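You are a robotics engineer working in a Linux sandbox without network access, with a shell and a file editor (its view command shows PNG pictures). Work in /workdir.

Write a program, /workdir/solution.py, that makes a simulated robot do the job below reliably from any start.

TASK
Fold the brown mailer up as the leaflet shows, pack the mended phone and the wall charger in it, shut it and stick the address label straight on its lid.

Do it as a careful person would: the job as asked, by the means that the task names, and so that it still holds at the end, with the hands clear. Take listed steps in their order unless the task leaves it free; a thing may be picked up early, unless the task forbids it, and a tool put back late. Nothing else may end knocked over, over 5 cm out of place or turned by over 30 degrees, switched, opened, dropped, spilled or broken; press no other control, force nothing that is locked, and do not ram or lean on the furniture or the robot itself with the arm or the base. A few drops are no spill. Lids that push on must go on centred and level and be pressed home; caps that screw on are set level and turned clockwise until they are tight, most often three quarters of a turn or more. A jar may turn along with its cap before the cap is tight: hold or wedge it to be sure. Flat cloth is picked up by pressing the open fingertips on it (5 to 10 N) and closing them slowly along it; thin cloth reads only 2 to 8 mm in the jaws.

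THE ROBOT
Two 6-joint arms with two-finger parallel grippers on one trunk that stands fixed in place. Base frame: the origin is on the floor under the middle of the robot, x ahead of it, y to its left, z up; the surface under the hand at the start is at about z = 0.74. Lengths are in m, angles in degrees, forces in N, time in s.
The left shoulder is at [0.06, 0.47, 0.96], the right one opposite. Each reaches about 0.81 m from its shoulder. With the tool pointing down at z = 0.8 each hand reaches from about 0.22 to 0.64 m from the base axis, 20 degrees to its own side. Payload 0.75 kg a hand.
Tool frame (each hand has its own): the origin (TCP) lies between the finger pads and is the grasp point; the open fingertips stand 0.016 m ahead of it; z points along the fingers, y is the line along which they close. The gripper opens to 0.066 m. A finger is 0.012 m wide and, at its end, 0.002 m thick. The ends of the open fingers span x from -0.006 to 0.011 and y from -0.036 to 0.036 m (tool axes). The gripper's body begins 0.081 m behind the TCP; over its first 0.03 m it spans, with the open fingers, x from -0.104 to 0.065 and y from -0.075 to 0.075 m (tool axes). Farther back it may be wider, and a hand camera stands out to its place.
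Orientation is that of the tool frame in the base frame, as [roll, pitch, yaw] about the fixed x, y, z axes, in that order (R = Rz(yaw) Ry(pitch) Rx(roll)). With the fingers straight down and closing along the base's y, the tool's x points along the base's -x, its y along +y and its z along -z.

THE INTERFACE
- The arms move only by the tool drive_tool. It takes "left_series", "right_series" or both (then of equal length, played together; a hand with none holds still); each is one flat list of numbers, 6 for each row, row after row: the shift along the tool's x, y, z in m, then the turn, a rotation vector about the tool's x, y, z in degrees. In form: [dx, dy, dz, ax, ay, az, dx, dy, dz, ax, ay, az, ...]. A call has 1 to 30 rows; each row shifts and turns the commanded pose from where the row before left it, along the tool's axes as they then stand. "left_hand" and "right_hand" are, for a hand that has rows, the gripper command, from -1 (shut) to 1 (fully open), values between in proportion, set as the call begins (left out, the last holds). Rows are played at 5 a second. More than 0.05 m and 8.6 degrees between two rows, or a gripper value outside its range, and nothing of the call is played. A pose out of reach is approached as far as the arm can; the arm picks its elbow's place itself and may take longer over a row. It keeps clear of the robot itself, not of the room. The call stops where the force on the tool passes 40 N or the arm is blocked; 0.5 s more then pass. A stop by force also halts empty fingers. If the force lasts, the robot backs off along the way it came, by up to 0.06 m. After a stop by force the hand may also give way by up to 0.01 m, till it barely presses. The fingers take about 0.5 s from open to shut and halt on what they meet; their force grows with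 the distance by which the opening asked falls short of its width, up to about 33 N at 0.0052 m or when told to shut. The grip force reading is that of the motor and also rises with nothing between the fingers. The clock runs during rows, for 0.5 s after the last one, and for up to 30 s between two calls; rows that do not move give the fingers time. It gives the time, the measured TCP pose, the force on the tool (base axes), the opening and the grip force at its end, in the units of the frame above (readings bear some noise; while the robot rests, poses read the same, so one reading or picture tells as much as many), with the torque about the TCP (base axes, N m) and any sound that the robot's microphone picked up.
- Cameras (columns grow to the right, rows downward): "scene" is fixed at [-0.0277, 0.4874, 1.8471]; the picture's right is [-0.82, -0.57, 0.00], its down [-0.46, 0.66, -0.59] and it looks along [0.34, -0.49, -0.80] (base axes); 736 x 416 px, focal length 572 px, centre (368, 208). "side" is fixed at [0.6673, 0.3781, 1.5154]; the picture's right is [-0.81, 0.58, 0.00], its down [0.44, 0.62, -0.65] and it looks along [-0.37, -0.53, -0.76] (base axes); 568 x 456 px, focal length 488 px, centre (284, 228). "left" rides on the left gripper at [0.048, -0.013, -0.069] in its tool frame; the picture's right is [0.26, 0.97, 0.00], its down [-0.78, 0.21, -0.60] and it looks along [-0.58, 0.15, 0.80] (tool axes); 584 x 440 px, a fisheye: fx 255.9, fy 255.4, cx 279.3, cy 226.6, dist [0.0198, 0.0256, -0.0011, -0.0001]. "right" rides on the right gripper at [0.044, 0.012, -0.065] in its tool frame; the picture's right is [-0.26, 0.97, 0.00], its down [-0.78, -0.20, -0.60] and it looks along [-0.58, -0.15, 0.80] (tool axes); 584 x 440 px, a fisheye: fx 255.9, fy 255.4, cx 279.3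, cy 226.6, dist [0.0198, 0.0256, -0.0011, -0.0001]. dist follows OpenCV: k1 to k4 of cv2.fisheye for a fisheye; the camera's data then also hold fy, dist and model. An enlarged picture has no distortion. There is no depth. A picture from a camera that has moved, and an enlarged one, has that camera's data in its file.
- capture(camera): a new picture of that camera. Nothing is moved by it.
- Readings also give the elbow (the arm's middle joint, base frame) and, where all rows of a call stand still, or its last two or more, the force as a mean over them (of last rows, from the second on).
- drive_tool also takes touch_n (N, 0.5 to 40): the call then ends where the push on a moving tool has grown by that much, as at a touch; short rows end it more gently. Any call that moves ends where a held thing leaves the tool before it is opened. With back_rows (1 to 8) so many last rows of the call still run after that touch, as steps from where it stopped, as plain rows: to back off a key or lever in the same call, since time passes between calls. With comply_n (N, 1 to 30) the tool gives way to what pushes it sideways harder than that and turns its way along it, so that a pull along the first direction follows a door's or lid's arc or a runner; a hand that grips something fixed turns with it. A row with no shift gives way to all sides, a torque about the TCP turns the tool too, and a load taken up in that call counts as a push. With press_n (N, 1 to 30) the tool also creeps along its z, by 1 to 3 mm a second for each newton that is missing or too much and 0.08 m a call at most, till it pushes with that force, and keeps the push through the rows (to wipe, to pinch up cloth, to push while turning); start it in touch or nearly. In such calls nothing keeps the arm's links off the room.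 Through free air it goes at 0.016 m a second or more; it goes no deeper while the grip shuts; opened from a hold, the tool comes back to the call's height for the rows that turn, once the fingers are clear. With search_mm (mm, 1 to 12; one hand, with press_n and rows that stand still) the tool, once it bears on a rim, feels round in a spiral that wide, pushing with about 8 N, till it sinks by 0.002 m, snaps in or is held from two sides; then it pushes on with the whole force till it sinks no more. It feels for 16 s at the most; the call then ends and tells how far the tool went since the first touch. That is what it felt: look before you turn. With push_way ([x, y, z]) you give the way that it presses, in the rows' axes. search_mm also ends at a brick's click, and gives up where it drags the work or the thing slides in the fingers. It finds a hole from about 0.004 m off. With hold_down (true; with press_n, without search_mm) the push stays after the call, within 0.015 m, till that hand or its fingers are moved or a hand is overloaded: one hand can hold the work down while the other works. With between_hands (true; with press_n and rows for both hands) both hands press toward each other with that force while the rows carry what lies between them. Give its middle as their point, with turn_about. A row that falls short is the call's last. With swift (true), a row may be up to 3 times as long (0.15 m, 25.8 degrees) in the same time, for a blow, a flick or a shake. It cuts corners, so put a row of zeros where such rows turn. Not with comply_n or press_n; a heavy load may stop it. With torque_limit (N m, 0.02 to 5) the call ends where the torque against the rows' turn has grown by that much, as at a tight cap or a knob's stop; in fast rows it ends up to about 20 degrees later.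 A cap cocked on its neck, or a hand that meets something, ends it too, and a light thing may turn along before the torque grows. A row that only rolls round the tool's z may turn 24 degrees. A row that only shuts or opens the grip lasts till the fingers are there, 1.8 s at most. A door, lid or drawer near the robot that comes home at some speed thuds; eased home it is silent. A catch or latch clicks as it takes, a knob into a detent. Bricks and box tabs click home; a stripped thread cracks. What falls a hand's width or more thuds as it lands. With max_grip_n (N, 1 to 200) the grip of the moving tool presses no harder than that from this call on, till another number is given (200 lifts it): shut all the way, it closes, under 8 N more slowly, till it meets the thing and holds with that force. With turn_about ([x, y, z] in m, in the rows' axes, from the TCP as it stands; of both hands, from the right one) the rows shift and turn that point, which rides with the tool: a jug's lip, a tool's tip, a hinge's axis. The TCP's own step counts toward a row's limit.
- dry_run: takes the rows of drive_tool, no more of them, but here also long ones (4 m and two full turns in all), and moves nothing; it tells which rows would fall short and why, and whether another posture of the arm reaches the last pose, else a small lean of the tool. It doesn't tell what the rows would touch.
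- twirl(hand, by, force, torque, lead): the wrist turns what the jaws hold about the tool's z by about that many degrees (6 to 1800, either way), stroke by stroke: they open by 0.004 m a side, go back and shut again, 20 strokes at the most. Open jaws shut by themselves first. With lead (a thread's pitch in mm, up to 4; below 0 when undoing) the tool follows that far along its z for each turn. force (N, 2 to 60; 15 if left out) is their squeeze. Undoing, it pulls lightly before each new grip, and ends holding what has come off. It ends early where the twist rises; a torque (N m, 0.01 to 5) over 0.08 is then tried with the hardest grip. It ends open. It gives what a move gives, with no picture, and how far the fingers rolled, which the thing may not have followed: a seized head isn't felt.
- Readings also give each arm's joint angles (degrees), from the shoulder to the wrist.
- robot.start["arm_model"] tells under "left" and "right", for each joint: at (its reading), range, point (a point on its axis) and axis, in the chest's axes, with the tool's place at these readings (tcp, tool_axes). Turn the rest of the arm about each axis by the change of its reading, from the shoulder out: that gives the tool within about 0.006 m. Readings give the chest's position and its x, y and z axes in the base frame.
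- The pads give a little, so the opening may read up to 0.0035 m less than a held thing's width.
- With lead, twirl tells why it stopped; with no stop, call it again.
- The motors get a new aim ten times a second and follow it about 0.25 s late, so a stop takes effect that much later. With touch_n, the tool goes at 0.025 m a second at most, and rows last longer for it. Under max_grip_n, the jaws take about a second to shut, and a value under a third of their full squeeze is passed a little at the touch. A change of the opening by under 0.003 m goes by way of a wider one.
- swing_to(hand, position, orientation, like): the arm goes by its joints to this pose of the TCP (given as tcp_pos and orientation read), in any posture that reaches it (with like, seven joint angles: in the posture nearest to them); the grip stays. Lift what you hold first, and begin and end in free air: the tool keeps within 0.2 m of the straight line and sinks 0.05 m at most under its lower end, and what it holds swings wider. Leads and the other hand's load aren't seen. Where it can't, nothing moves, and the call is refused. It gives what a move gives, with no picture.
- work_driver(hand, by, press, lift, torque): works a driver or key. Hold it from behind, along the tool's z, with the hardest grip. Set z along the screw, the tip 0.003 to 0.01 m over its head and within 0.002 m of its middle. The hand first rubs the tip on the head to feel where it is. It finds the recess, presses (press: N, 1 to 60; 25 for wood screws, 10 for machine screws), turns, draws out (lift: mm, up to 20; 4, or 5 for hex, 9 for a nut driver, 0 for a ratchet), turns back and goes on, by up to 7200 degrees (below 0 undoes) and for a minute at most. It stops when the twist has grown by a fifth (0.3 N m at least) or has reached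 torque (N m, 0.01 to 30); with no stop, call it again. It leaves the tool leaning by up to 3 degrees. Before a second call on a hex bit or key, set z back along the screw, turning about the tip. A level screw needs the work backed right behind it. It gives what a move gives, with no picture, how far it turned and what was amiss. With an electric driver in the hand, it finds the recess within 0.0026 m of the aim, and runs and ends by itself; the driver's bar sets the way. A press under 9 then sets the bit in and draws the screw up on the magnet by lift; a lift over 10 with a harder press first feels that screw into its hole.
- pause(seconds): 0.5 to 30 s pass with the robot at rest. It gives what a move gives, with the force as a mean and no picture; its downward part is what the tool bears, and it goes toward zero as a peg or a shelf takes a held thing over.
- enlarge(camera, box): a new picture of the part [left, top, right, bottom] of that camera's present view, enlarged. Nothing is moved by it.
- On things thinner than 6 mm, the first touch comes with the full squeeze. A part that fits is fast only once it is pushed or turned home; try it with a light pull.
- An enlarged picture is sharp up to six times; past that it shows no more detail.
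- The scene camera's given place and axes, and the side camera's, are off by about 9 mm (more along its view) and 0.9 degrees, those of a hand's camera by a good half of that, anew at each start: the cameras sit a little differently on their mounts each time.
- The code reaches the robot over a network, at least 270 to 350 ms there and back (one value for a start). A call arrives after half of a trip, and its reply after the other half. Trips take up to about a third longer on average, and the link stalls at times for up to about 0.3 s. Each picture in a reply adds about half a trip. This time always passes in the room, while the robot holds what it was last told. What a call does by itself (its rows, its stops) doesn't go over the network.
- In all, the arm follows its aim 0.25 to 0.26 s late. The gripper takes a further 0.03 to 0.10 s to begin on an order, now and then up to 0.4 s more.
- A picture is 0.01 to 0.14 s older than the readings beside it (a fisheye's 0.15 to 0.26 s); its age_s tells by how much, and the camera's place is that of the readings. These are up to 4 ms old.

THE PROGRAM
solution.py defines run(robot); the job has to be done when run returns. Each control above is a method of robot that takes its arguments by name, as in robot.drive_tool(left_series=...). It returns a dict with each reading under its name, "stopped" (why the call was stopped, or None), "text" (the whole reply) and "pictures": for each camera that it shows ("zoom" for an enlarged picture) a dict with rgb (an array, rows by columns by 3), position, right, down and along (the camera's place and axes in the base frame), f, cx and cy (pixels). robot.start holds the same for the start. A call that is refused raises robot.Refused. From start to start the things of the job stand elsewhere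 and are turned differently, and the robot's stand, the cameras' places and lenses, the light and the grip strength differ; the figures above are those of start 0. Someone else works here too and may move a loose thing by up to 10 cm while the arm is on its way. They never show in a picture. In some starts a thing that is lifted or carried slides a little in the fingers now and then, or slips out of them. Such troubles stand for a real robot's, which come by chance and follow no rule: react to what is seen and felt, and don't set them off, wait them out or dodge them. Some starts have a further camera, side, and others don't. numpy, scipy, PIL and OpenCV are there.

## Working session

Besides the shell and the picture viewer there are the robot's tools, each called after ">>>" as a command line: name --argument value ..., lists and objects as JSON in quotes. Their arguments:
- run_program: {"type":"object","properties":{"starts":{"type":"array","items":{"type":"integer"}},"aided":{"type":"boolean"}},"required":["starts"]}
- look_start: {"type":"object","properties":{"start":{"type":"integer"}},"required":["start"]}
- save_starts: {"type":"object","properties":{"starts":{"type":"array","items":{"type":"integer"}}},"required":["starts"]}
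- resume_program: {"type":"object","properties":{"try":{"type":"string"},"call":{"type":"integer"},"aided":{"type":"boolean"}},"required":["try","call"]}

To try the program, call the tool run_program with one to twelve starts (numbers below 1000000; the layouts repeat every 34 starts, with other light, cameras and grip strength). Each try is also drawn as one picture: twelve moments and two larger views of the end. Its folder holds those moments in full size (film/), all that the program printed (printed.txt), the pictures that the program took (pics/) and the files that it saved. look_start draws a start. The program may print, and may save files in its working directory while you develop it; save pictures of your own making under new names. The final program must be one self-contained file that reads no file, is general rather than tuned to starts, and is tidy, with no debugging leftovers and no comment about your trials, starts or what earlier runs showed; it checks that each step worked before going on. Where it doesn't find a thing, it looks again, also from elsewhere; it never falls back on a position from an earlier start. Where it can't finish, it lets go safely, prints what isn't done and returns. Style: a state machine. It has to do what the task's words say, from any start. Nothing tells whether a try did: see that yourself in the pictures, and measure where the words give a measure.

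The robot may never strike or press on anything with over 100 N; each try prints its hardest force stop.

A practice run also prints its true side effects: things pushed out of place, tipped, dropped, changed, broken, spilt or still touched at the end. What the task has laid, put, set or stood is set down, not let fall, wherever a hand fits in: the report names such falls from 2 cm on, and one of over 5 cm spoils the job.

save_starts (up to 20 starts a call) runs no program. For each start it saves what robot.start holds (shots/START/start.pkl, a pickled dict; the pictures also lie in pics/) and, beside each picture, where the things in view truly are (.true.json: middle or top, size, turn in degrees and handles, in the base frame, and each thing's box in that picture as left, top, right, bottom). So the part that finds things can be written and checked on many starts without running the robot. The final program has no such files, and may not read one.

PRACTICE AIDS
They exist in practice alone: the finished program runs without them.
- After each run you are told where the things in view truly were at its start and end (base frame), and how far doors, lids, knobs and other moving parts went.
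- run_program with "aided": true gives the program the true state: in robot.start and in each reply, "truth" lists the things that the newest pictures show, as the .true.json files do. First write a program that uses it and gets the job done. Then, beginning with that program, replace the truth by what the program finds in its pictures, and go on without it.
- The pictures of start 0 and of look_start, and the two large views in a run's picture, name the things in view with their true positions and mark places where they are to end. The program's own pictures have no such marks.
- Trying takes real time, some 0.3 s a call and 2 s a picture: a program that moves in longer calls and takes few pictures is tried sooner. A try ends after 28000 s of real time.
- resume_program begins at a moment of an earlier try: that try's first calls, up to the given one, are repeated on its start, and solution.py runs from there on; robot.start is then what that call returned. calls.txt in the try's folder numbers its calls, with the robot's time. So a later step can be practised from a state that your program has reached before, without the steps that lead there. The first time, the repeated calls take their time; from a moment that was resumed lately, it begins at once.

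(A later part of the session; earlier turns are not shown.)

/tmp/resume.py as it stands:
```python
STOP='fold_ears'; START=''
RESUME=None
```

```bash
cd /workdir; cat mk.sh; wc -l src/*.py
```

```text
# sh mk.sh STOP [RUN CALL [START]]
cd /workdir
python3 - "$1" "$2" "$3" "$4" <<'P' > /tmp/resume.py
import sys,glob,pickle
print('STOP=%r; START=%r'%(sys.argv[1],sys.argv[4]))
if sys.argv[2]:
    d=glob.glob('runs/'+sys.argv[2]+'*')[0]; n=int(sys.argv[3]); k=int(d.split('start')[1])
    st=pickle.load(open(d+'/log.pkl','rb'))[0][1]
    if 'arm_model' not in st: st=pickle.load(open(f'shots/{k}/start.pkl','rb'))
    print('RESUME=',(n,pickle.load(open(d+'/snaps.pkl','rb'))[n],{k:v for k,v in st.items() if k in ('arm_model','chest position')}))
else: print('RESUME=None')
P
cat src/base.py src/motion.py src/shape.py src/vis0.py src/bench.py src/fold.py src/cal12.py /tmp/resume.py src/dev3.py > solution.py; python3 -m py_compile solution.py
  100 src/base.py
  100 src/bench.py
    2 src/cal12.py
   81 src/dev0.py
   81 src/dev1.py
   70 src/dev2.py
   77 src/dev3.py
  106 src/fold.py
   22 src/kin0.py
  225 src/motion.py
   43 src/prim0.py
   42 src/shape.py
  148 src/vis0.py
 1097 total
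```

```bash
cd /workdir; cat src/base.py src/motion.py src/shape.py
```

```text
import time

import cv2
import numpy as np
from scipy.optimize import least_squares
from scipy.spatial.transform import Rotation

SIDES = ('left', 'right')
OTHER = {'left': 'right', 'right': 'left'}
SIGN = {'left': -1, 'right': 1}
TABLE = 0.74
UP = np.array([0., 0., 1.])


class Trouble(Exception):
    """A step did not work out."""


class Slipped(Trouble):
    """What a hand held has left it."""


# ---------------------------------------------------------------- geometry

def unit(v):
    v = np.asarray(v, float)
    return v / np.linalg.norm(v)


def pose(p=(0, 0, 0), R=np.eye(3)):
    T = np.eye(4)
    T[:3, :3], T[:3, 3] = R, p
    return T


def inv(T):
    return pose(-T[:3, :3].T @ T[:3, 3], T[:3, :3].T)


def apply(T, X):
    return np.asarray(X, float) @ T[:3, :3].T + T[:3, 3]


def skew(a):
    return np.array([[0, -a[2], a[1]], [a[2], 0, -a[0]], [-a[1], a[0], 0]])


def rot(v):
    angle = np.linalg.norm(v)
    if angle < 1e-12:
        return np.eye(3)
    K = skew(np.asarray(v) / angle)
    return np.eye(3) + np.sin(angle) * K + (1 - np.cos(angle)) * K @ K


def rotv(R):
    w = np.array([R[2, 1] - R[1, 2], R[0, 2] - R[2, 0], R[1, 0] - R[0, 1]]) / 2
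    sin, cos = np.linalg.norm(w), (np.trace(R) - 1) / 2
    if cos < -0.9:
        return Rotation.from_matrix(R).as_rotvec()
    return w if sin < 1e-9 else w * np.arctan2(sin, cos) / sin


def axes(z, y):
    """The rotation with this z axis whose y axis is nearest to y."""
    z = unit(z)
    y = unit(np.asarray(y, float) - z * np.dot(y, z))
    return np.column_stack([np.cross(y, z), y, z])


def squared_up(M):
    u, _, v = np.linalg.svd(M)
    return u @ v


def between(A, B, f):
    turn = rotv(A[:3, :3].T @ B[:3, :3])
    return pose(A[:3, 3] + f * (B[:3, 3] - A[:3, 3]), A[:3, :3] @ rot(f * turn))


def apart(A, B):
    """Distance in metres and angle in degrees between two poses."""
    return np.linalg.norm(A[:3, 3] - B[:3, 3]), np.degrees(np.linalg.norm(rotv(A[:3, :3].T @ B[:3, :3])))


def raised(T, mm):
    return pose([0, 0, mm / 1000]) @ T


def backed(T, mm):
    return T @ pose([0, 0, -mm / 1000])


def sind(a):
    return np.sin(np.radians(a))


def cosd(a):
    return np.cos(np.radians(a))


# ---------------------------------------------------------------- arms

JOINTS = [0, 1, 3, 4, 5, 6]                             # the third reading is no real joint
TIP = pose([0.003, 0, 0.016])                           # between the fingertips, from the TCP
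OPEN = 0.066
GIVE = 1 / np.array([48., 265., 227., 11., 40., 10.])   # radians per N m of outer load
SAG = np.radians([0, .2, .19, 1.2, .5, 2])              # radians per N m of the arm's weight
LAG = np.radians([.27, .1, .15, .14, .17, .3])          # by friction
LOAD_LAG = np.radians([0, .115, .125, 0, 0, 0])         # by friction, per N m


class Chain:
    """Kinematics of one arm, from its joints to the point between its fingertips."""

    def __init__(self, model, chest):
        self.q0 = np.radians(model['at'])[JOINTS]
        self.limits = np.radians(model['range'])[JOINTS]
        self.points = np.array(model['point'])[JOINTS] + chest
        self.axes = np.array([unit(model['axis'][j]) for j in JOINTS])
        self.end = pose(np.array(model['tcp']) + chest, squared_up(np.array(model['tool_axes']).T)) @ TIP
        self.K = np.array([skew(a) for a in self.axes])
        self.K2 = self.K @ self.K

    def forward(self, q):
        """Pose, Jacobian and the places of the joints."""
        d = (q - self.q0)[:, None, None]
        turns = np.eye(3) + np.sin(d) * self.K + (1 - np.cos(d)) * self.K2
        R, t, A, P = np.eye(3), np.zeros(3), np.zeros((6, 3)), np.zeros((6, 3))
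        for i in range(6):
            A[i], P[i] = R @ self.axes[i], R @ self.points[i] + t
            R = R @ turns[i]
            t = P[i] - R @ self.points[i]
        T = pose(t, R) @ self.end
        return T, np.vstack([np.cross(A, T[:3, 3] - P).T, A.T]), P

    def inverse(self, T, q):
        """Joints near q for a pose, and by how much they miss it."""
        for _ in range(40):
            F, J, _ = self.forward(q)
            e = np.r_[T[:3, 3] - F[:3, 3], rotv(T[:3, :3] @ F[:3, :3].T)]
            if np.abs(e).max() < 2e-5:
                break
            d = np.linalg.solve(J.T @ J + 1e-5 * np.eye(6), J.T @ e)
            q = np.clip(q + d / max(1, np.abs(d).max() / 0.3), *self.limits.T)
        return q, np.linalg.norm(e[:3]) + 0.1 * np.linalg.norm(e[3:])

    def weight(self, q):
        """Rough torque of the arm's own weight on each joint."""
        T, J, P = self.forward(q)
        masses = ((0.8, (P[1] + P[2]) / 2, 1), (0.7, (P[2] + P[4]) / 2, 2), (0.6, apply(T, [-0.02, 0, -0.125]), 5))
        return sum(np.einsum('ij,ij->i', J[3:].T, np.cross(p - P, -9.81 * m * UP)) * (np.arange(6) <= last)
                   for m, p, last in masses)


class Arm:
    """One arm: where it truly is, and what to command so that its soft, sticky joints get somewhere."""

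    def __init__(self, side, start):
        self.side = side
        self.chain = Chain(start['arm_model'][side], np.array(start['chest position']))
        self.offset, self.base, self.mount = np.zeros(6), np.eye(4), None
        self.way, self.trim, self.force = np.zeros(6), np.zeros(6), np.zeros(3)
        self.command, self.grip = None, OPEN
        self.read(start)
        self.aim = self.q

    def read(self, reply):
        R = Rotation.from_euler('xyz', reply[self.side + '_orientation'], degrees=True).as_matrix()
        self.measured = pose(reply[self.side + '_tcp_pos'], R)
        T = self.measured @ TIP
        q = np.radians(reply[self.side + '_joint angles'])[JOINTS]
        F, J, _ = self.chain.forward(q)
        weight = np.repeat([10., 1.], 3)
        e, J = np.r_[T[:3, 3] - F[:3, 3], rotv(R @ F[:3, :3].T)] * weight, J * weight[:, None]
        self.q = q + np.linalg.solve(J.T @ J + np.eye(6), J.T @ e)
        self.gap = reply[self.side + '_finger_gap']
        self.squeeze = reply[self.side + '_finger_force']

    def true(self, q):
        return self.base @ self.chain.forward(q + self.offset)[0]

    @property
    def T(self):
        return self.true(self.q)

    @property
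    def goal(self):
        return self.true(self.aim)

    def solve(self, T, near=None):
        q, miss = self.chain.inverse(inv(self.base) @ T, (self.aim if near is None else near) + self.offset)
        q = q - self.offset
        inside = np.all(np.abs(q - self.chain.limits.mean(1)) < np.ptp(self.chain.limits, axis=1) / 2 - 0.05)
        return q if miss < 5e-4 and inside else None

    def posture(self, T):
        """Joints for a pose, with the wrist bent the usual way; None if there are none."""
        for roll, spin in ((0, 0), (0, -120), (0, 120), (60, -60), (-60, 60), (60, -150)):
            q = self.solve(T, np.radians([45, 15, 110, roll, 50, spin]))
            if q is not None and q[4] > 0.15:
                return q

    def along(self, path):
        aims = [self.aim]
        for T in path:
            aims.append(self.solve(T, aims[-1]))
            if aims[-1] is None:
                raise Trouble(f'the {self.side} hand cannot reach {np.round(T[:3, 3], 3)}')
        return aims[1:]

    def drive(self, q, force):
        """Joint command under which the arm comes to rest at q while it pushes with a force."""
        weight, load = self.chain.weight(q), -self.chain.forward(q)[1][:3].T @ force
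        return q - SAG * weight - GIVE * load + self.way * (LAG + LOAD_LAG * np.abs(weight)) + self.trim


class Hands:
    """Moves both arms through true poses of their fingertips."""

    def __init__(self, robot):
        self.robot = robot
        self.arm = {side: Arm(side, robot.start) for side in SIDES}

    def take(self, reply):
        if 'left_tcp_pos' in reply:
            for arm in self.arm.values():
                arm.read(reply)
        return reply

    def swing(self, side, q):
        """Go by the joints; this also makes the robot's commanded pose known."""
        arm = self.arm[side]
        arm.way, arm.trim, arm.force = np.zeros(6), np.zeros(6), np.zeros(3)
        command = arm.drive(q, arm.force)
        T = arm.chain.forward(command)[0] @ inv(TIP)
        self.take(self.robot.swing_to(
            hand=side, position=T[:3, 3].tolist(), like=np.insert(np.degrees(command), 2, 0).tolist(),
            orientation=Rotation.from_matrix(T[:3, :3]).as_euler('xyz', degrees=True).tolist()))
        arm.command, arm.aim = T, q

    def go(self, step=0.03, turn=7., grip=None, force=None, **options):
        """Lead the named hands together through their poses; step and turn are the most per row."""
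        ways = {s: options.pop(s) for s in SIDES if s in options}
        ways = {s: w if isinstance(w, list) else [w] for s, w in ways.items()}
        for side in list(grip or ()) + list(force or ()):
            ways.setdefault(side, [self.arm[side].goal])
        legs = max(len(w) for w in ways.values())
        ways = {s: [self.arm[s].goal] + w + w[-1:] * (legs - len(w)) for s, w in ways.items()}
        paths = {s: [] for s in ways}
        for i in range(legs):
            n = max(np.divide(apart(w[i], w[i + 1]), (step, turn)).max() for w in ways.values())
            n = max(1, int(np.ceil(n - 1e-6)))
            for s, w in ways.items():
                paths[s] += [between(w[i], w[i + 1], (k + 1) / n) for k in range(n)]
        return self.lead({s: self.arm[s].along(path) for s, path in paths.items()}, grip, force, **options)

    def lead(self, aims, grip=None, force=None, free=False, wait=0, sliding=False, **options):
        """Lead the hands through joint angles; a new force to push with comes on by degrees."""
        commands = {s: [] for s in aims}
        for s, path in aims.items():
            arm = self.arm[s]
            push = np.array((force or {}).get(s, arm.force), float)
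            before = arm.q if free else arm.aim
            arm.trim = arm.trim * (not free)
            for k, q in enumerate(path):
                arm.way = np.clip(arm.way + (q - before) / np.radians(0.06), -1, 1)
                driven, before = arm.drive(q, arm.force + (push - arm.force) * (k + 1) / len(path)), q
                commands[s].append(arm.chain.forward(driven)[0] @ inv(TIP))
            arm.aim, arm.force = path[-1], push
        for s, gap in (grip or {}).items():
            self.arm[s].grip = gap
            options[s + '_hand'] = float(np.clip(2 * gap / OPEN - 1, -1, 1))
            options.setdefault('max_grip_n', 200)
        for _ in range(4):
            try:
                return self.play(commands, wait, options)
            except Slipped:
                if not sliding:
                    raise
                commands = {s: c[-1:] for s, c in commands.items()}
                for s in aims:
                    self.arm[s].aim = aims[s][-1]

    def play(self, commands, wait, options):
        rows = {s: [] for s in commands}
        for targets in zip(*commands.values()):
            starts = [self.arm[s].command for s in commands]
            n = int(max(np.divide(apart(A, B), (0.0495, 8.5)).max() for A, B in zip(starts, targets))) + 1
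            for s, A, B in zip(commands, starts, targets):
                for k in range(n):
                    D = inv(between(A, B, k / n)) @ between(A, B, (k + 1) / n)
                    rows[s] += D[:3, 3].tolist() + np.degrees(rotv(D[:3, :3])).tolist()
                self.arm[s].command = B
        rows = {s: r + [0.] * 6 * wait for s, r in rows.items()}
        for i in range(0, max(map(len, rows.values())), 180):
            reply = self.take(self.robot.drive_tool(**{s + '_series': r[i:i + 180] for s, r in rows.items()}, **options))
            short = [f'{k}: {v}' for k, v in reply.items() if 'out of reach' in k]
            if reply['stopped'] or short:
                for s in rows:
                    self.arm[s].command, self.arm[s].aim = self.arm[s].measured, self.arm[s].q
                    if short:
                        self.swing(s, self.arm[s].q)
                why = reply['stopped'] or short[0]
                raise (Slipped if 'left the tool' in why else Trouble)(why)
        return reply

    def error(self, side):
        return self.arm[side].goal[:3, 3] - self.arm[side].T[:3, 3]

    def settle(self, *sides, within=0.001, tries=3):
        """Correct what is left between the hands and their goals."""
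        for _ in range(tries):
            off = [s for s in sides if np.linalg.norm(self.error(s)) > within]
            if not off:
                break
            for s in off:
                arm = self.arm[s]
                miss = arm.aim - arm.q
                miss = miss * (np.abs(miss) > np.radians(0.03))
                same = miss * arm.way > 0
                arm.trim = arm.trim + np.where(same, 0.9, 0.3) * miss
                arm.way = np.where(miss == 0, arm.way / 2, np.clip(arm.way * same + miss / np.radians(0.12), -1, 1))
            self.go(**{s: self.arm[s].goal for s in off})


# ---------------------------------------------------------------- the gripper's shape

def block(x, y, back):
    return [(-1, 0, 0, -x[0]), (1, 0, 0, x[1]), (0, -1, 0, -y[0]), (0, 1, 0, y[1]), (0, 0, 1, -back[0]), (0, 0, -1, back[1])]


def solid(planes):
    planes = np.array(planes, float)
    return planes / np.linalg.norm(planes[:, :3], axis=1)[:, None] * [1, 1, 1, 0.001]


FINGER = solid(block((-23, 30), (0, 27), (0, 87)) + [(0, 1, .47, 2), (1, 0, .35, 5), (-1, 0, .35, 5)])
PALM_BLOCKS = [((-23, 30), (-77, 77), (87, 110)), ((-116, -68), (-24, 24), (107, 150)), ((33, 60), (-35, 35), (82, 110)),
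               ((-70, 36), (-36, 36), (110, 240))]
PALM = [solid(block(*b)) for b in PALM_BLOCKS]


def lattice(*spans, step):
    """Points on the faces of a block."""
    lines = [np.linspace(a, b, int(np.ceil((b - a) / step)) + 1) for a, b in spans]
    X = np.stack(np.meshgrid(*lines), -1).reshape(-1, 3)
    return X[((X == X.min(0)) | (X == X.max(0))).any(1)]


PALM_POINTS = np.vstack([lattice(*b, step=20) for b in PALM_BLOCKS]) * [.001, .001, -.001]
FINGER_POINTS = np.array([(x * min(5 + .35 * d, 26), y * min(2 + .47 * d, 27), -d)
                          for d in (15, 30, 45, 60, 75) for x in (-1, 1) for y in (0, 1)]) / 1000


def hand_points(T, gap):
    finger = FINGER_POINTS + [0, gap / 2, 0]
    return apply(T, np.vstack([finger, finger * [1, -1, 1], PALM_POINTS]))


def hand_distance(T, gap, X, fingers=True):
    """Roughly how far each point is from a gripper at pose T."""
    L = apply(inv(T), X)
    parts = [(L, part) for part in PALM]
    if fingers:
        parts.append((np.column_stack([L[:, 0], np.abs(L[:, 1]) - gap / 2, L[:, 2]]), FINGER))
    return np.min([(Y @ part[:, :3].T - part[:, 3]).max(1) for Y, part in parts], axis=0)
```

```bash
cd /workdir; cat src/bench.py src/fold.py src/dev3.py src/cal12.py; cat src/resume.py | cut -c1-300
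```

```text
# ---------------------------------------------------------------- moving about the bench

def placed(box, side, tip, lean=(0, 0), spin=-90, finger=None, gap=66, low=False):
    """A hand pose in the mailer's frame (mm), written for the right hand and mirrored for the left.

    lean: to where the hand leans from its tip, along u and v; spin: on which side its camera is;
    finger: the tip is that of the finger on this side; low: the tip's lowest corner counts."""
    mirror = np.array([SIGN[side], 1, 1])
    z = -unit([*np.tan(np.radians(lean)), 1]) * mirror
    R = axes(z, np.cross(-UP, np.array([cosd(spin), sind(spin), 0]) * mirror))
    p = np.array(tip, float) * mirror / 1000
    if finger is not None:
        p -= R[:, 1] * np.sign(R[:, 1] @ (np.array([*finger, 0]) * mirror)) * gap / 2000
    if low:
        p[2] += 0.005 * abs(R[2, 0]) + 0.002 * abs(R[2, 1])
    return box @ pose(p, R)


class Bench(Hands):
    """Both hands, with what is known of the mailer and of the things round it."""

    def __init__(self, robot):
        super().__init__(robot)
        self.box, self.folds = None, dict.fromkeys(HINGES, 0.)
        self.things = np.zeros((0, 3))

    def at(self, side, *args, **kwargs):
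        return placed(self.box, side, *args, **kwargs)

    def room(self, T, gap, X):
        """The least distance of a hand from the points X, from the table and from the robot's stand."""
        P = hand_points(T, gap)
        stand = np.maximum(P[:, 0] - 0.17, P[:, 2] - 0.83).min()
        near = X[np.abs(X - apply(T, [0, 0, -0.1])).max(1) < 0.2]
        return min(P[:, 2].min() - TABLE, stand, hand_distance(T, gap, near).min(initial=1))

    def round_about(self, side):
        other = self.arm[OTHER[side]]
        card = [] if self.box is None else [card_points(self.box, self.folds)]
        return np.vstack([self.things, hand_points(other.T, other.gap)] + card)

    def parking(self, side, T=None):
        T = self.arm[side].goal if T is None else T
        return pose([0.29, -0.24 * SIGN[side], TABLE + 0.17], axes([0.1, 0.25 * SIGN[side], -1], T[:3, 1]))

    def travel(self, side, T, gap=None):
        """Take a hand to a pose by a way that is clear, and set its opening."""
        arm = self.arm[side]
        gap = arm.grip if gap is None else gap
        A, goal, X = arm.goal, arm.posture(T), self.round_about(side)
        if goal is None:
            raise Trouble(f'the {side} hand cannot reach {np.round(T[:3, 3], 3)}')
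        width = max(gap, arm.gap)
        ends = [self.room(A, width, X), self.room(T, width, X)]
        over = lambda P, h: raised(P, max(0, h - (P[2, 3] - TABLE) * 1000))
        ways = [[]] + [[over(A, h), over(T, h)] for h in (60, 110, 160)]
        for h in (0, 110, 160):
            for back in (0, 50):
                ways.append([over(backed(A, back), h), self.parking(side, A), self.parking(side, T), over(backed(T, back), h)])
        best, most = None, -0.004
        for way in ways:
            stops = [arm.aim] + [arm.posture(P) for P in way] + [goal]
            if any(q is None for q in stops):
                continue
            path = []
            for a, b in zip(stops, stops[1:]):
                n = max(np.abs(b - a).max() / 0.13, apart(arm.true(a), arm.true(b))[0] / 0.03)
                path += list(np.linspace(a, b, int(np.ceil(n)) + 1)[1:])
            spare = 1
            for P in map(arm.true, path):
                need = min(0.02, *(e + 0.15 * apart(P, E)[0] for e, E in zip(ends, (A, T))))
                spare = min(spare, self.room(P, width, X) - need)
            if spare > most:
                best, most = path or [goal], spare
            if most > -0.001:
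                break
        if best is None:
            raise Trouble(f'the {side} hand finds no clear way to {np.round(T[:3, 3], 3)}')
        self.lead({side: best}, {side: gap}, {side: np.zeros(3)}, free=True, wait=1)

    def park(self, side):
        self.travel(side, self.parking(side, pose(R=axes(-UP, [0, 1, 0]))))

    def press(self, force, **spots):
        """Set shut fingers on these spots and bear down."""
        for side, T in spots.items():
            self.travel(side, raised(T, 16), 0)
        self.go(**{s: [raised(T, h) for h in (6, 2, -1.5)] for s, T in spots.items()}, step=0.005)
        self.go(force={s: -force * UP for s in spots}, wait=1)

    def ease(self, *sides):
        """Stop pushing, so that the hands stay where they are."""
        for s in sides:
            self.arm[s].trim = np.zeros(6)
        self.lead({s: [self.arm[s].q] for s in sides}, force={s: np.zeros(3) for s in sides})

    def lift_off(self, *sides, by=25):
        self.ease(*sides)
        self.go(**{s: [raised(self.arm[s].goal, h) for h in (5, by)] for s in sides}, step=0.012)

# ---------------------------------------------------------------- the job

class Job(Bench):

    def drag(self, target, spots=((115, 20), (115, 20))):
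        weight = 6
        self.press(weight, **{s: self.at(s, [*p, 2.6], (20, -10), low=True) for s, p in zip(SIDES, spots)})
        D = target @ inv(self.box)
        now = {s: self.arm[s].goal for s in SIDES}
        to = {s: pose(apply(D, T[:3, 3]), T[:3, :3]) for s, T in now.items()}
        self.go(force={s: weight * (0.25 * unit(to[s][:3, 3] - now[s][:3, 3]) - UP) for s in SIDES})
        self.go(**to, step=0.012)
        self.box = target
        self.settle(*SIDES, within=0.005, tries=2)
        self.lift_off(*SIDES)

    def place(self):
        self.look()
        self.drag(pose([.335, -.03, TABLE], rot([0, 0, -np.pi / 2])))
        for s in SIDES:
            self.park(s)
        return 'raise_front'

    def raise_front(self):
        """Pinch the front wall between its crease and its edge, and lever it up."""
        self.look()
        s = self.main = 'right'
        arm = self.arm[s]
        at = lambda z, lean, v=-51.5, gap=66: self.at(s, [28, v, z], (0, lean), 0, (0, 1), gap)
        self.travel(s, at(16, -3.5, -48), OPEN)
        self.go(**{s: at(7, -3.5, -48)}, step=0.004)
        self.settle(s, within=0.0015)
        self.go(**{s: at(1.5, -3.5, -48)}, step=0.003)
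        self.go(force={s: -17 * UP}, wait=1)
        self.st('down', s)  #dev
        for squeeze in (12, 6, 6):
            self.go(grip={s: 0.043}, max_grip_n=squeeze, wait=7)
            self.st('squeezed', s)  #dev
            gap = arm.gap * 1000
            if gap < 47:
                break
            self.go(**{s: [at(1.5, a, gap=gap) for a in range(0, 25, 4)]}, turn=4)
            self.go(**{s: [at(1.5, a, gap=gap) for a in range(28, 54, 5)]}, turn=5, force={s: -12 * UP})
            self.st('turned', s)  #dev
            self.go(**{s: at(1.5, 53)}, grip={s: OPEN}, force={s: -10 * UP}, wait=1)
            self.go(**{s: [at(1.5, a) for a in range(45, -1, -5)]}, turn=6)
        for gap in (36, 24, 12, 3):
            self.go(**{s: at(1.5, 0, -50.2, gap)}, grip={s: gap / 1000}, sliding=True)
            self.st('close', s)  #dev
        self.go(grip={s: 0}, force={s: -2 * UP}, wait=2)
        self.folds['front'] = 90
        self.st('pinched', s)  #dev
        return 'crease_back'

    def crease_back(self):
        """With the back wall held flat, tip the floor up by the front wall."""
        s, o = self.main, OTHER[self.main]
        grasp = inv(self.box) @ self.arm[s].T
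        self.press(12, **{o: self.at(o, [40, 85, 2.6], (25, -3), low=True)})
        self.st('held')  #dev
        at = lambda a: self.box @ pose([0, 0.103 * (1 - cosd(a)), 0.103 * sind(a)]) @ grasp
        self.go(**{s: [at(a) for a in range(4, 65, 6)]}, force={s: np.zeros(3)}, step=0.012)
        self.st('tipped')  #dev
        self.shot('side', [0, 0, 50], 250)  #dev
        self.go(**{s: [at(a) for a in range(54, -1, -6)]}, step=0.015)
        self.lift_off(o, by=45)
        self.st('lowered')  #dev
        self.go(grip={s: 0.05}, wait=2)
        self.go(**{s: raised(self.arm[s].goal, 75)})
        self.folds.update(front=50, back=32)
        for s in SIDES:
            self.park(s)
        return 'stand_walls'

    def hold_side(self, side):
        self.press(12, **{side: self.at(side, [142, 12, 2.6], (28, -5), low=True)})

    def stand_walls(self):
        self.look()
        s, o = OTHER[self.main], self.main
        self.hold_side(o)
        path = [self.at(s, [30, v, z], (15, -8)) for v, z in ((-112, 28), (-60, 34), (-40, 36), (-25, 30), (-14, 20))]
        self.travel(s, path[0], 0)
        for T in path[1:]:  #dev
            self.go(**{s: T}, step=0.012)  #dev
            self.st('front', s)  #dev
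        self.go(**{s: [self.at(s, [30, -45, 50], (15, -8)), self.at(s, [30, -70, 80], (15, -8))]}, step=0.015)
        self.look()
        self.st('front off')  #dev
        at = lambda a: self.at(s, [55, 51.5 + 178 * cosd(a), 178 * sind(a)], (62, 0), 180)
        a0 = self.folds['back'] - 11
        self.travel(s, backed(at(a0), 40))
        self.go(**{s: at(a0)}, step=0.015)
        for a in (60, 90, 120, 140, 150, 155):  #dev
            self.go(**{s: [at(x) for x in np.linspace(a0, a, 5)]}, step=0.025)  #dev
            a0 = a  #dev
            self.st('back', s)  #dev
        self.shot('side', [0, 0, 50], 250)  #dev
        self.go(**{s: [at(x) for x in np.linspace(a, 75, 8)]})
        self.go(**{s: backed(at(75), 80)})
        self.lift_off(o)
        self.look()
        self.st('done')  #dev
        self.shot('side', [0, 0, 50], 250)  #dev
        return 'fold_ears'

import pickle
np.set_printoptions(precision=4,suppress=True,linewidth=170)
_out=[]
def print(*a): _out.append(' '.join(str(x) for x in a))
SHORT={'back wall':'back','front wall':'front','tuck flap':'tuck','lid':'lid'}
for _n,_s in (('left','L'),('right','R')):
    SHORT.update({_n+' '+a:b+_s for a,b in (('outer wall','outer'),('wall top','top'),('inner wall','inner'),('front ear','fear'),('back ear','bear'),('lid wing','wing'))})
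class Spy:
    def __init__(s,robot):
        s.r=robot; s.start=robot.start; s.Refused=robot.Refused; s.log=[('',robot.start)]; s.truth={}; s.tag=''; s.note(robot.start); s.n=0; s.snaps={}
        if 'arm_model' not in s.start: s.start={**s.start,**RESUME[2]}
    def note(s,r):
        for t in r.get('truth') or []: s.truth[t['name'].replace('brown mailer ','')]=t
        s.seen={t['name'].replace('brown mailer ','') for t in r.get('truth') or []}
        if 't' in r: s.t=r['t']
        for k in r:
            if 'sound' in k or 'heard' in k: print('  SOUND',r[k])
        if r.get('stopped'): print('  STOP',r['stopped'][:110])
    def __getattr__(s,n):
        def f(**k):
            r=getattr(s.r,n)(**k); s.log.append((s.tag,r,n,k)); s.note(r); s.n+=1; return r
        return f
    def ang(s): return {SHORT[k]:v['now'] for k,v in s.truth.items() if k in SHORT}
    def box(s):
        A=[];Bp=[]
        for n,t in s.truth.items():
            if n not in s.seen: continue
            sg=-1 if 'left' in n else 1; n=n.replace('left ','').replace('right ','')
            c={'outer wall':(88.3,0),'back wall':(0,51.5),'front wall':(0,-51.5)}.get(n)
            if c: A.append((sg*c[0]/1000,c[1]/1000)); Bp.append(t['pivot'][:2])
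            if n=='brown mailer': A.append((0,0)); Bp.append(t['centre'][:2])
        m=s.truth['brown mailer']
        if len(A)<3: return pose([*m['centre'][:2],.74],rot([0,0,np.radians(m['yaw'])]))
        A=np.array(A)@[1,1j];Bp=np.array(Bp)@[1,1j]; a=np.angle(np.sum((Bp-Bp.mean())*np.conj(A-A.mean()))); t=Bp.mean()-A.mean()*np.exp(1j*a)
        return pose([t.real,t.imag,.74],rot([0,0,a]))
class Dev(Job):
    def __init__(s,robot):
        Job.__init__(s,robot); s.cams={c:{**v,'rgb':np.zeros(v['rgb'].shape[:2]+(0,))} for c,v in robot.start.get('pictures',{}).items() if c in ('scene','side')}
        s.state='place'
        if RESUME:
            arms,d,robot.truth=pickle.loads(RESUME[1]); robot.n=RESUME[0]; robot.note(robot.start); s.__dict__.update(d)
            for h,a in s.arm.items(): a.__dict__.update(arms[h])
            return
        for h,a in s.arm.items():
            a.offset,X,a.base=CAL[h]; a.mount=inv(TIP)@X; s.swing(h,a.posture(s.parking(h,pose(R=axes(-UP,[0,1,0])))))
    def snap(s): s.robot.snaps[s.robot.n]=pickle.dumps(({h:{k:v for k,v in a.__dict__.items() if k!='chain'} for h,a in s.arm.items()},{k:v for k,v in s.__dict__.items() if k not in ('arm','robot')},s.robot.truth))
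    def look(s):
        r=s.robot; r.tag='look'
        for c in s.cams: s.take(r.capture(camera=c))
        s.box=r.box(); s.folds.update(r.ang())
    def st(s,tag='',*hs):
        o=''
        for h in hs or SIDES:
            a=s.arm[h]; g=apply(inv(s.box)@a.goal,[0,0,0])*1000; p=apply(inv(s.box)@a.T,[0,0,0])*1000
            o+=f" {h[0]} {p[0]:.0f},{p[1]:.0f},{p[2]:.1f} e({p[0]-g[0]:.0f},{p[1]-g[1]:.0f},{p[2]-g[2]:.1f}) g{a.gap*1000:.1f}/{a.squeeze:.0f}"
        r=s.robot; s.snap(); D=inv(s.box)@r.box(); tilt=r.truth['brown mailer']['tilt']; now=r.ang(); last=s.__dict__.setdefault('shown',{})
        print(f"#{r.n} {tag}{o} box({D[0,3]*1000:.0f},{D[1,3]*1000:.0f},{np.degrees(np.arctan2(D[1,0],D[0,0])):.0f}{',t%d'%tilt if tilt else ''})",' '.join(f"{k}={v:.0f}" for k,v in now.items() if abs(v-last.get(k,0))>1.5))
        last.update({k:v for k,v in now.items() if abs(v-last.get(k,0))>1.5})
    def shot(s,c,p=None,w=250,tag=''):
        s.robot.tag='S'+tag
        if c=='side' and c not in s.cams: c='scene'
        if p is None: return s.take(s.robot.capture(camera=c))
        cam=s.cams[c]; p=apply(s.box,np.array(p)/1000); d=p-cam['position']; z=d@cam['along']; q=np.array([cam['cx']+cam['f']*(d@cam['right'])/z, cam['cy']+cam['f']*(d@cam['down'])/z]); H,W=cam['rgb'].shape[:2]
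        w=min(w/1000*cam['f']/z,W/2-1); h=w*H/W; x=np.clip(q[0],w,W-w); y=np.clip(q[1],h,H-h)
        return s.take(s.robot.enlarge(camera=c,box=[int(x-w),int(y-h),int(x+w),int(y+h)]))
def run(robot):
    robot=Spy(robot); job=Dev(robot)
    try:
        if START: job.state=START
        while job.state not in (STOP,None):
            job.snap(); print(f'== #{robot.n} {job.state}'); job.state=getattr(job,job.state)()
        job.snap(); print(f'== #{robot.n} {job.state}',{k:round(v) for k,v in robot.ang().items() if abs(v)>1})
    except Exception:
        import traceback; print(traceback.format_exc()[-700:])
    finally:
        pickle.dump(robot.log,open('log.pkl','wb')); pickle.dump(robot.snaps,open('snaps.pkl','wb')); open('out.txt','w').write('\n'.join(_out)+'\n')
CAL={'left':(np.array([-0.001807, 0.008044, -0.004628, 0.001402, 0.005498, 0.102144]),np.array([[0.262576, -0.777437, -0.571529, 0.04493], [0.964911, 0.211099, 0.156155, -0.016737], [-0.000751, -0.592477, 0.805587, -0.070393], [0.0, 0.0, 0.0, 1.0]]),np.array([[0.999979, 0.002117, -0.006187, 0.004969], [-0.002119, 0.999998, -0.000287, 0.00022], [0.006186, 0.0003, 0.999981, -0.001377], [0.0, 0.0, 0.0, 1.0]])),'right':(np.array([-0.021899, -0.001024, -0.013182, 0.072854, 0.026291, -0.016998]),np.array([[-0.260061, -0.767645, -0.585739, 0.040038], [0.965521, -0.214115, -0.148069, 0.007311], [-0.011751, -0.60405, 0.79686, -0.059299], [0.0, 0.0, 0.0, 1.0]]),np.array([[0.999999, 0.000252, 0.001174, -0.00082], [-0.000246, 0.999986, -0.005304, 0.002669], [-0.001176, 0.005304, 0.999985, -0.001932], [0.0, 0.0, 0.0, 1.0]]))}
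MODEL={'arm_model': {'left': {'at': [54.65, 29.93, 0.01, 55.28, 0.01, 96.22, 54.3], 'range': [[-175.0, 175.0], [-104.0, 70.0], [0.0, 0.0], [2.0, 178.0], [-175.0, 175.0], [-105.0, 126.0], [-175.0, 175.0]], 'point': [[0.06, 0.47, -0.0481], [0.06, 0.47, 0.0], [0.06, 0.47, 0.0], [0.1765, 0.3058, 0.2303], [0.2918, 0.1433, 0.247], [0.3494, 0.062, 0.2554], [0.3479, 0.0641, 0.1506]], 'axis': [[0.0, 0.0, -1.0], [0.8156, 0.5786, 0.0], [0.0, 0.0, 0.0], [0.8156, 0.5786, 0.0], [-0.5766, 0.8128, -0.0836], [0.8156, 0.5786, -0.0003], [0.0146, -0.0202, 0.9997]], 'slides': [False, False, False, False, False, False, False], 'tcp': [0.3466, 0.066, 0.0557], 'tool_axes': [[-0.9999, 0.0052, 0.014], [0.0054, 0.9998, 0.0201], [-0.0138, 0.0202, -0.9997]]}, 'right': {'at': [39.03, 1.0, 0.0, 88.14, -0.02, 91.97, 38.79], 'range': [[-175.0, 175.0], [-104.0, 70.0], [0.0, 0.0], [2.0, 178.0], [-175.0, 175.0], [-105.0, 126.0], [-175.0, 175.0]], 'point': [[0.06, -0.47, -0.048], [0.06, -0.47, 0.0], [0.06, -0.47, 0.0], [0.1103, -0.4292, 0.2989], [0.2657, -0.3033, 0.3019], [0.3433, -0.2403, 0.3034], [0.3418, -0.2416, 0.1987]], 'axis': [[0.0, 0.0, 1.0], [-0.6298, 0.7768, 0.0], [0.0, 0.0, 0.0], [-0.6298, 0.7768, 0.0], [0.7767, 0.6297, 0.015], [-0.6298, 0.7768, -0.0004], [-0.0148, -0.0125, -0.9998]], 'slides': [False, False, False, False, False, False, False], 'tcp': [0.3405, -0.2428, 0.1037], 'tool_axes': [[-0.9999, -0.0033, 0.014], [-0.0035, 0.9999, -0.0125], [-0.014, -0.0125, -0.9998]]}}, 'chest position': [-0.0001, -0.0, 0.96]}cat: src/resume.py: No such file or directory
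```

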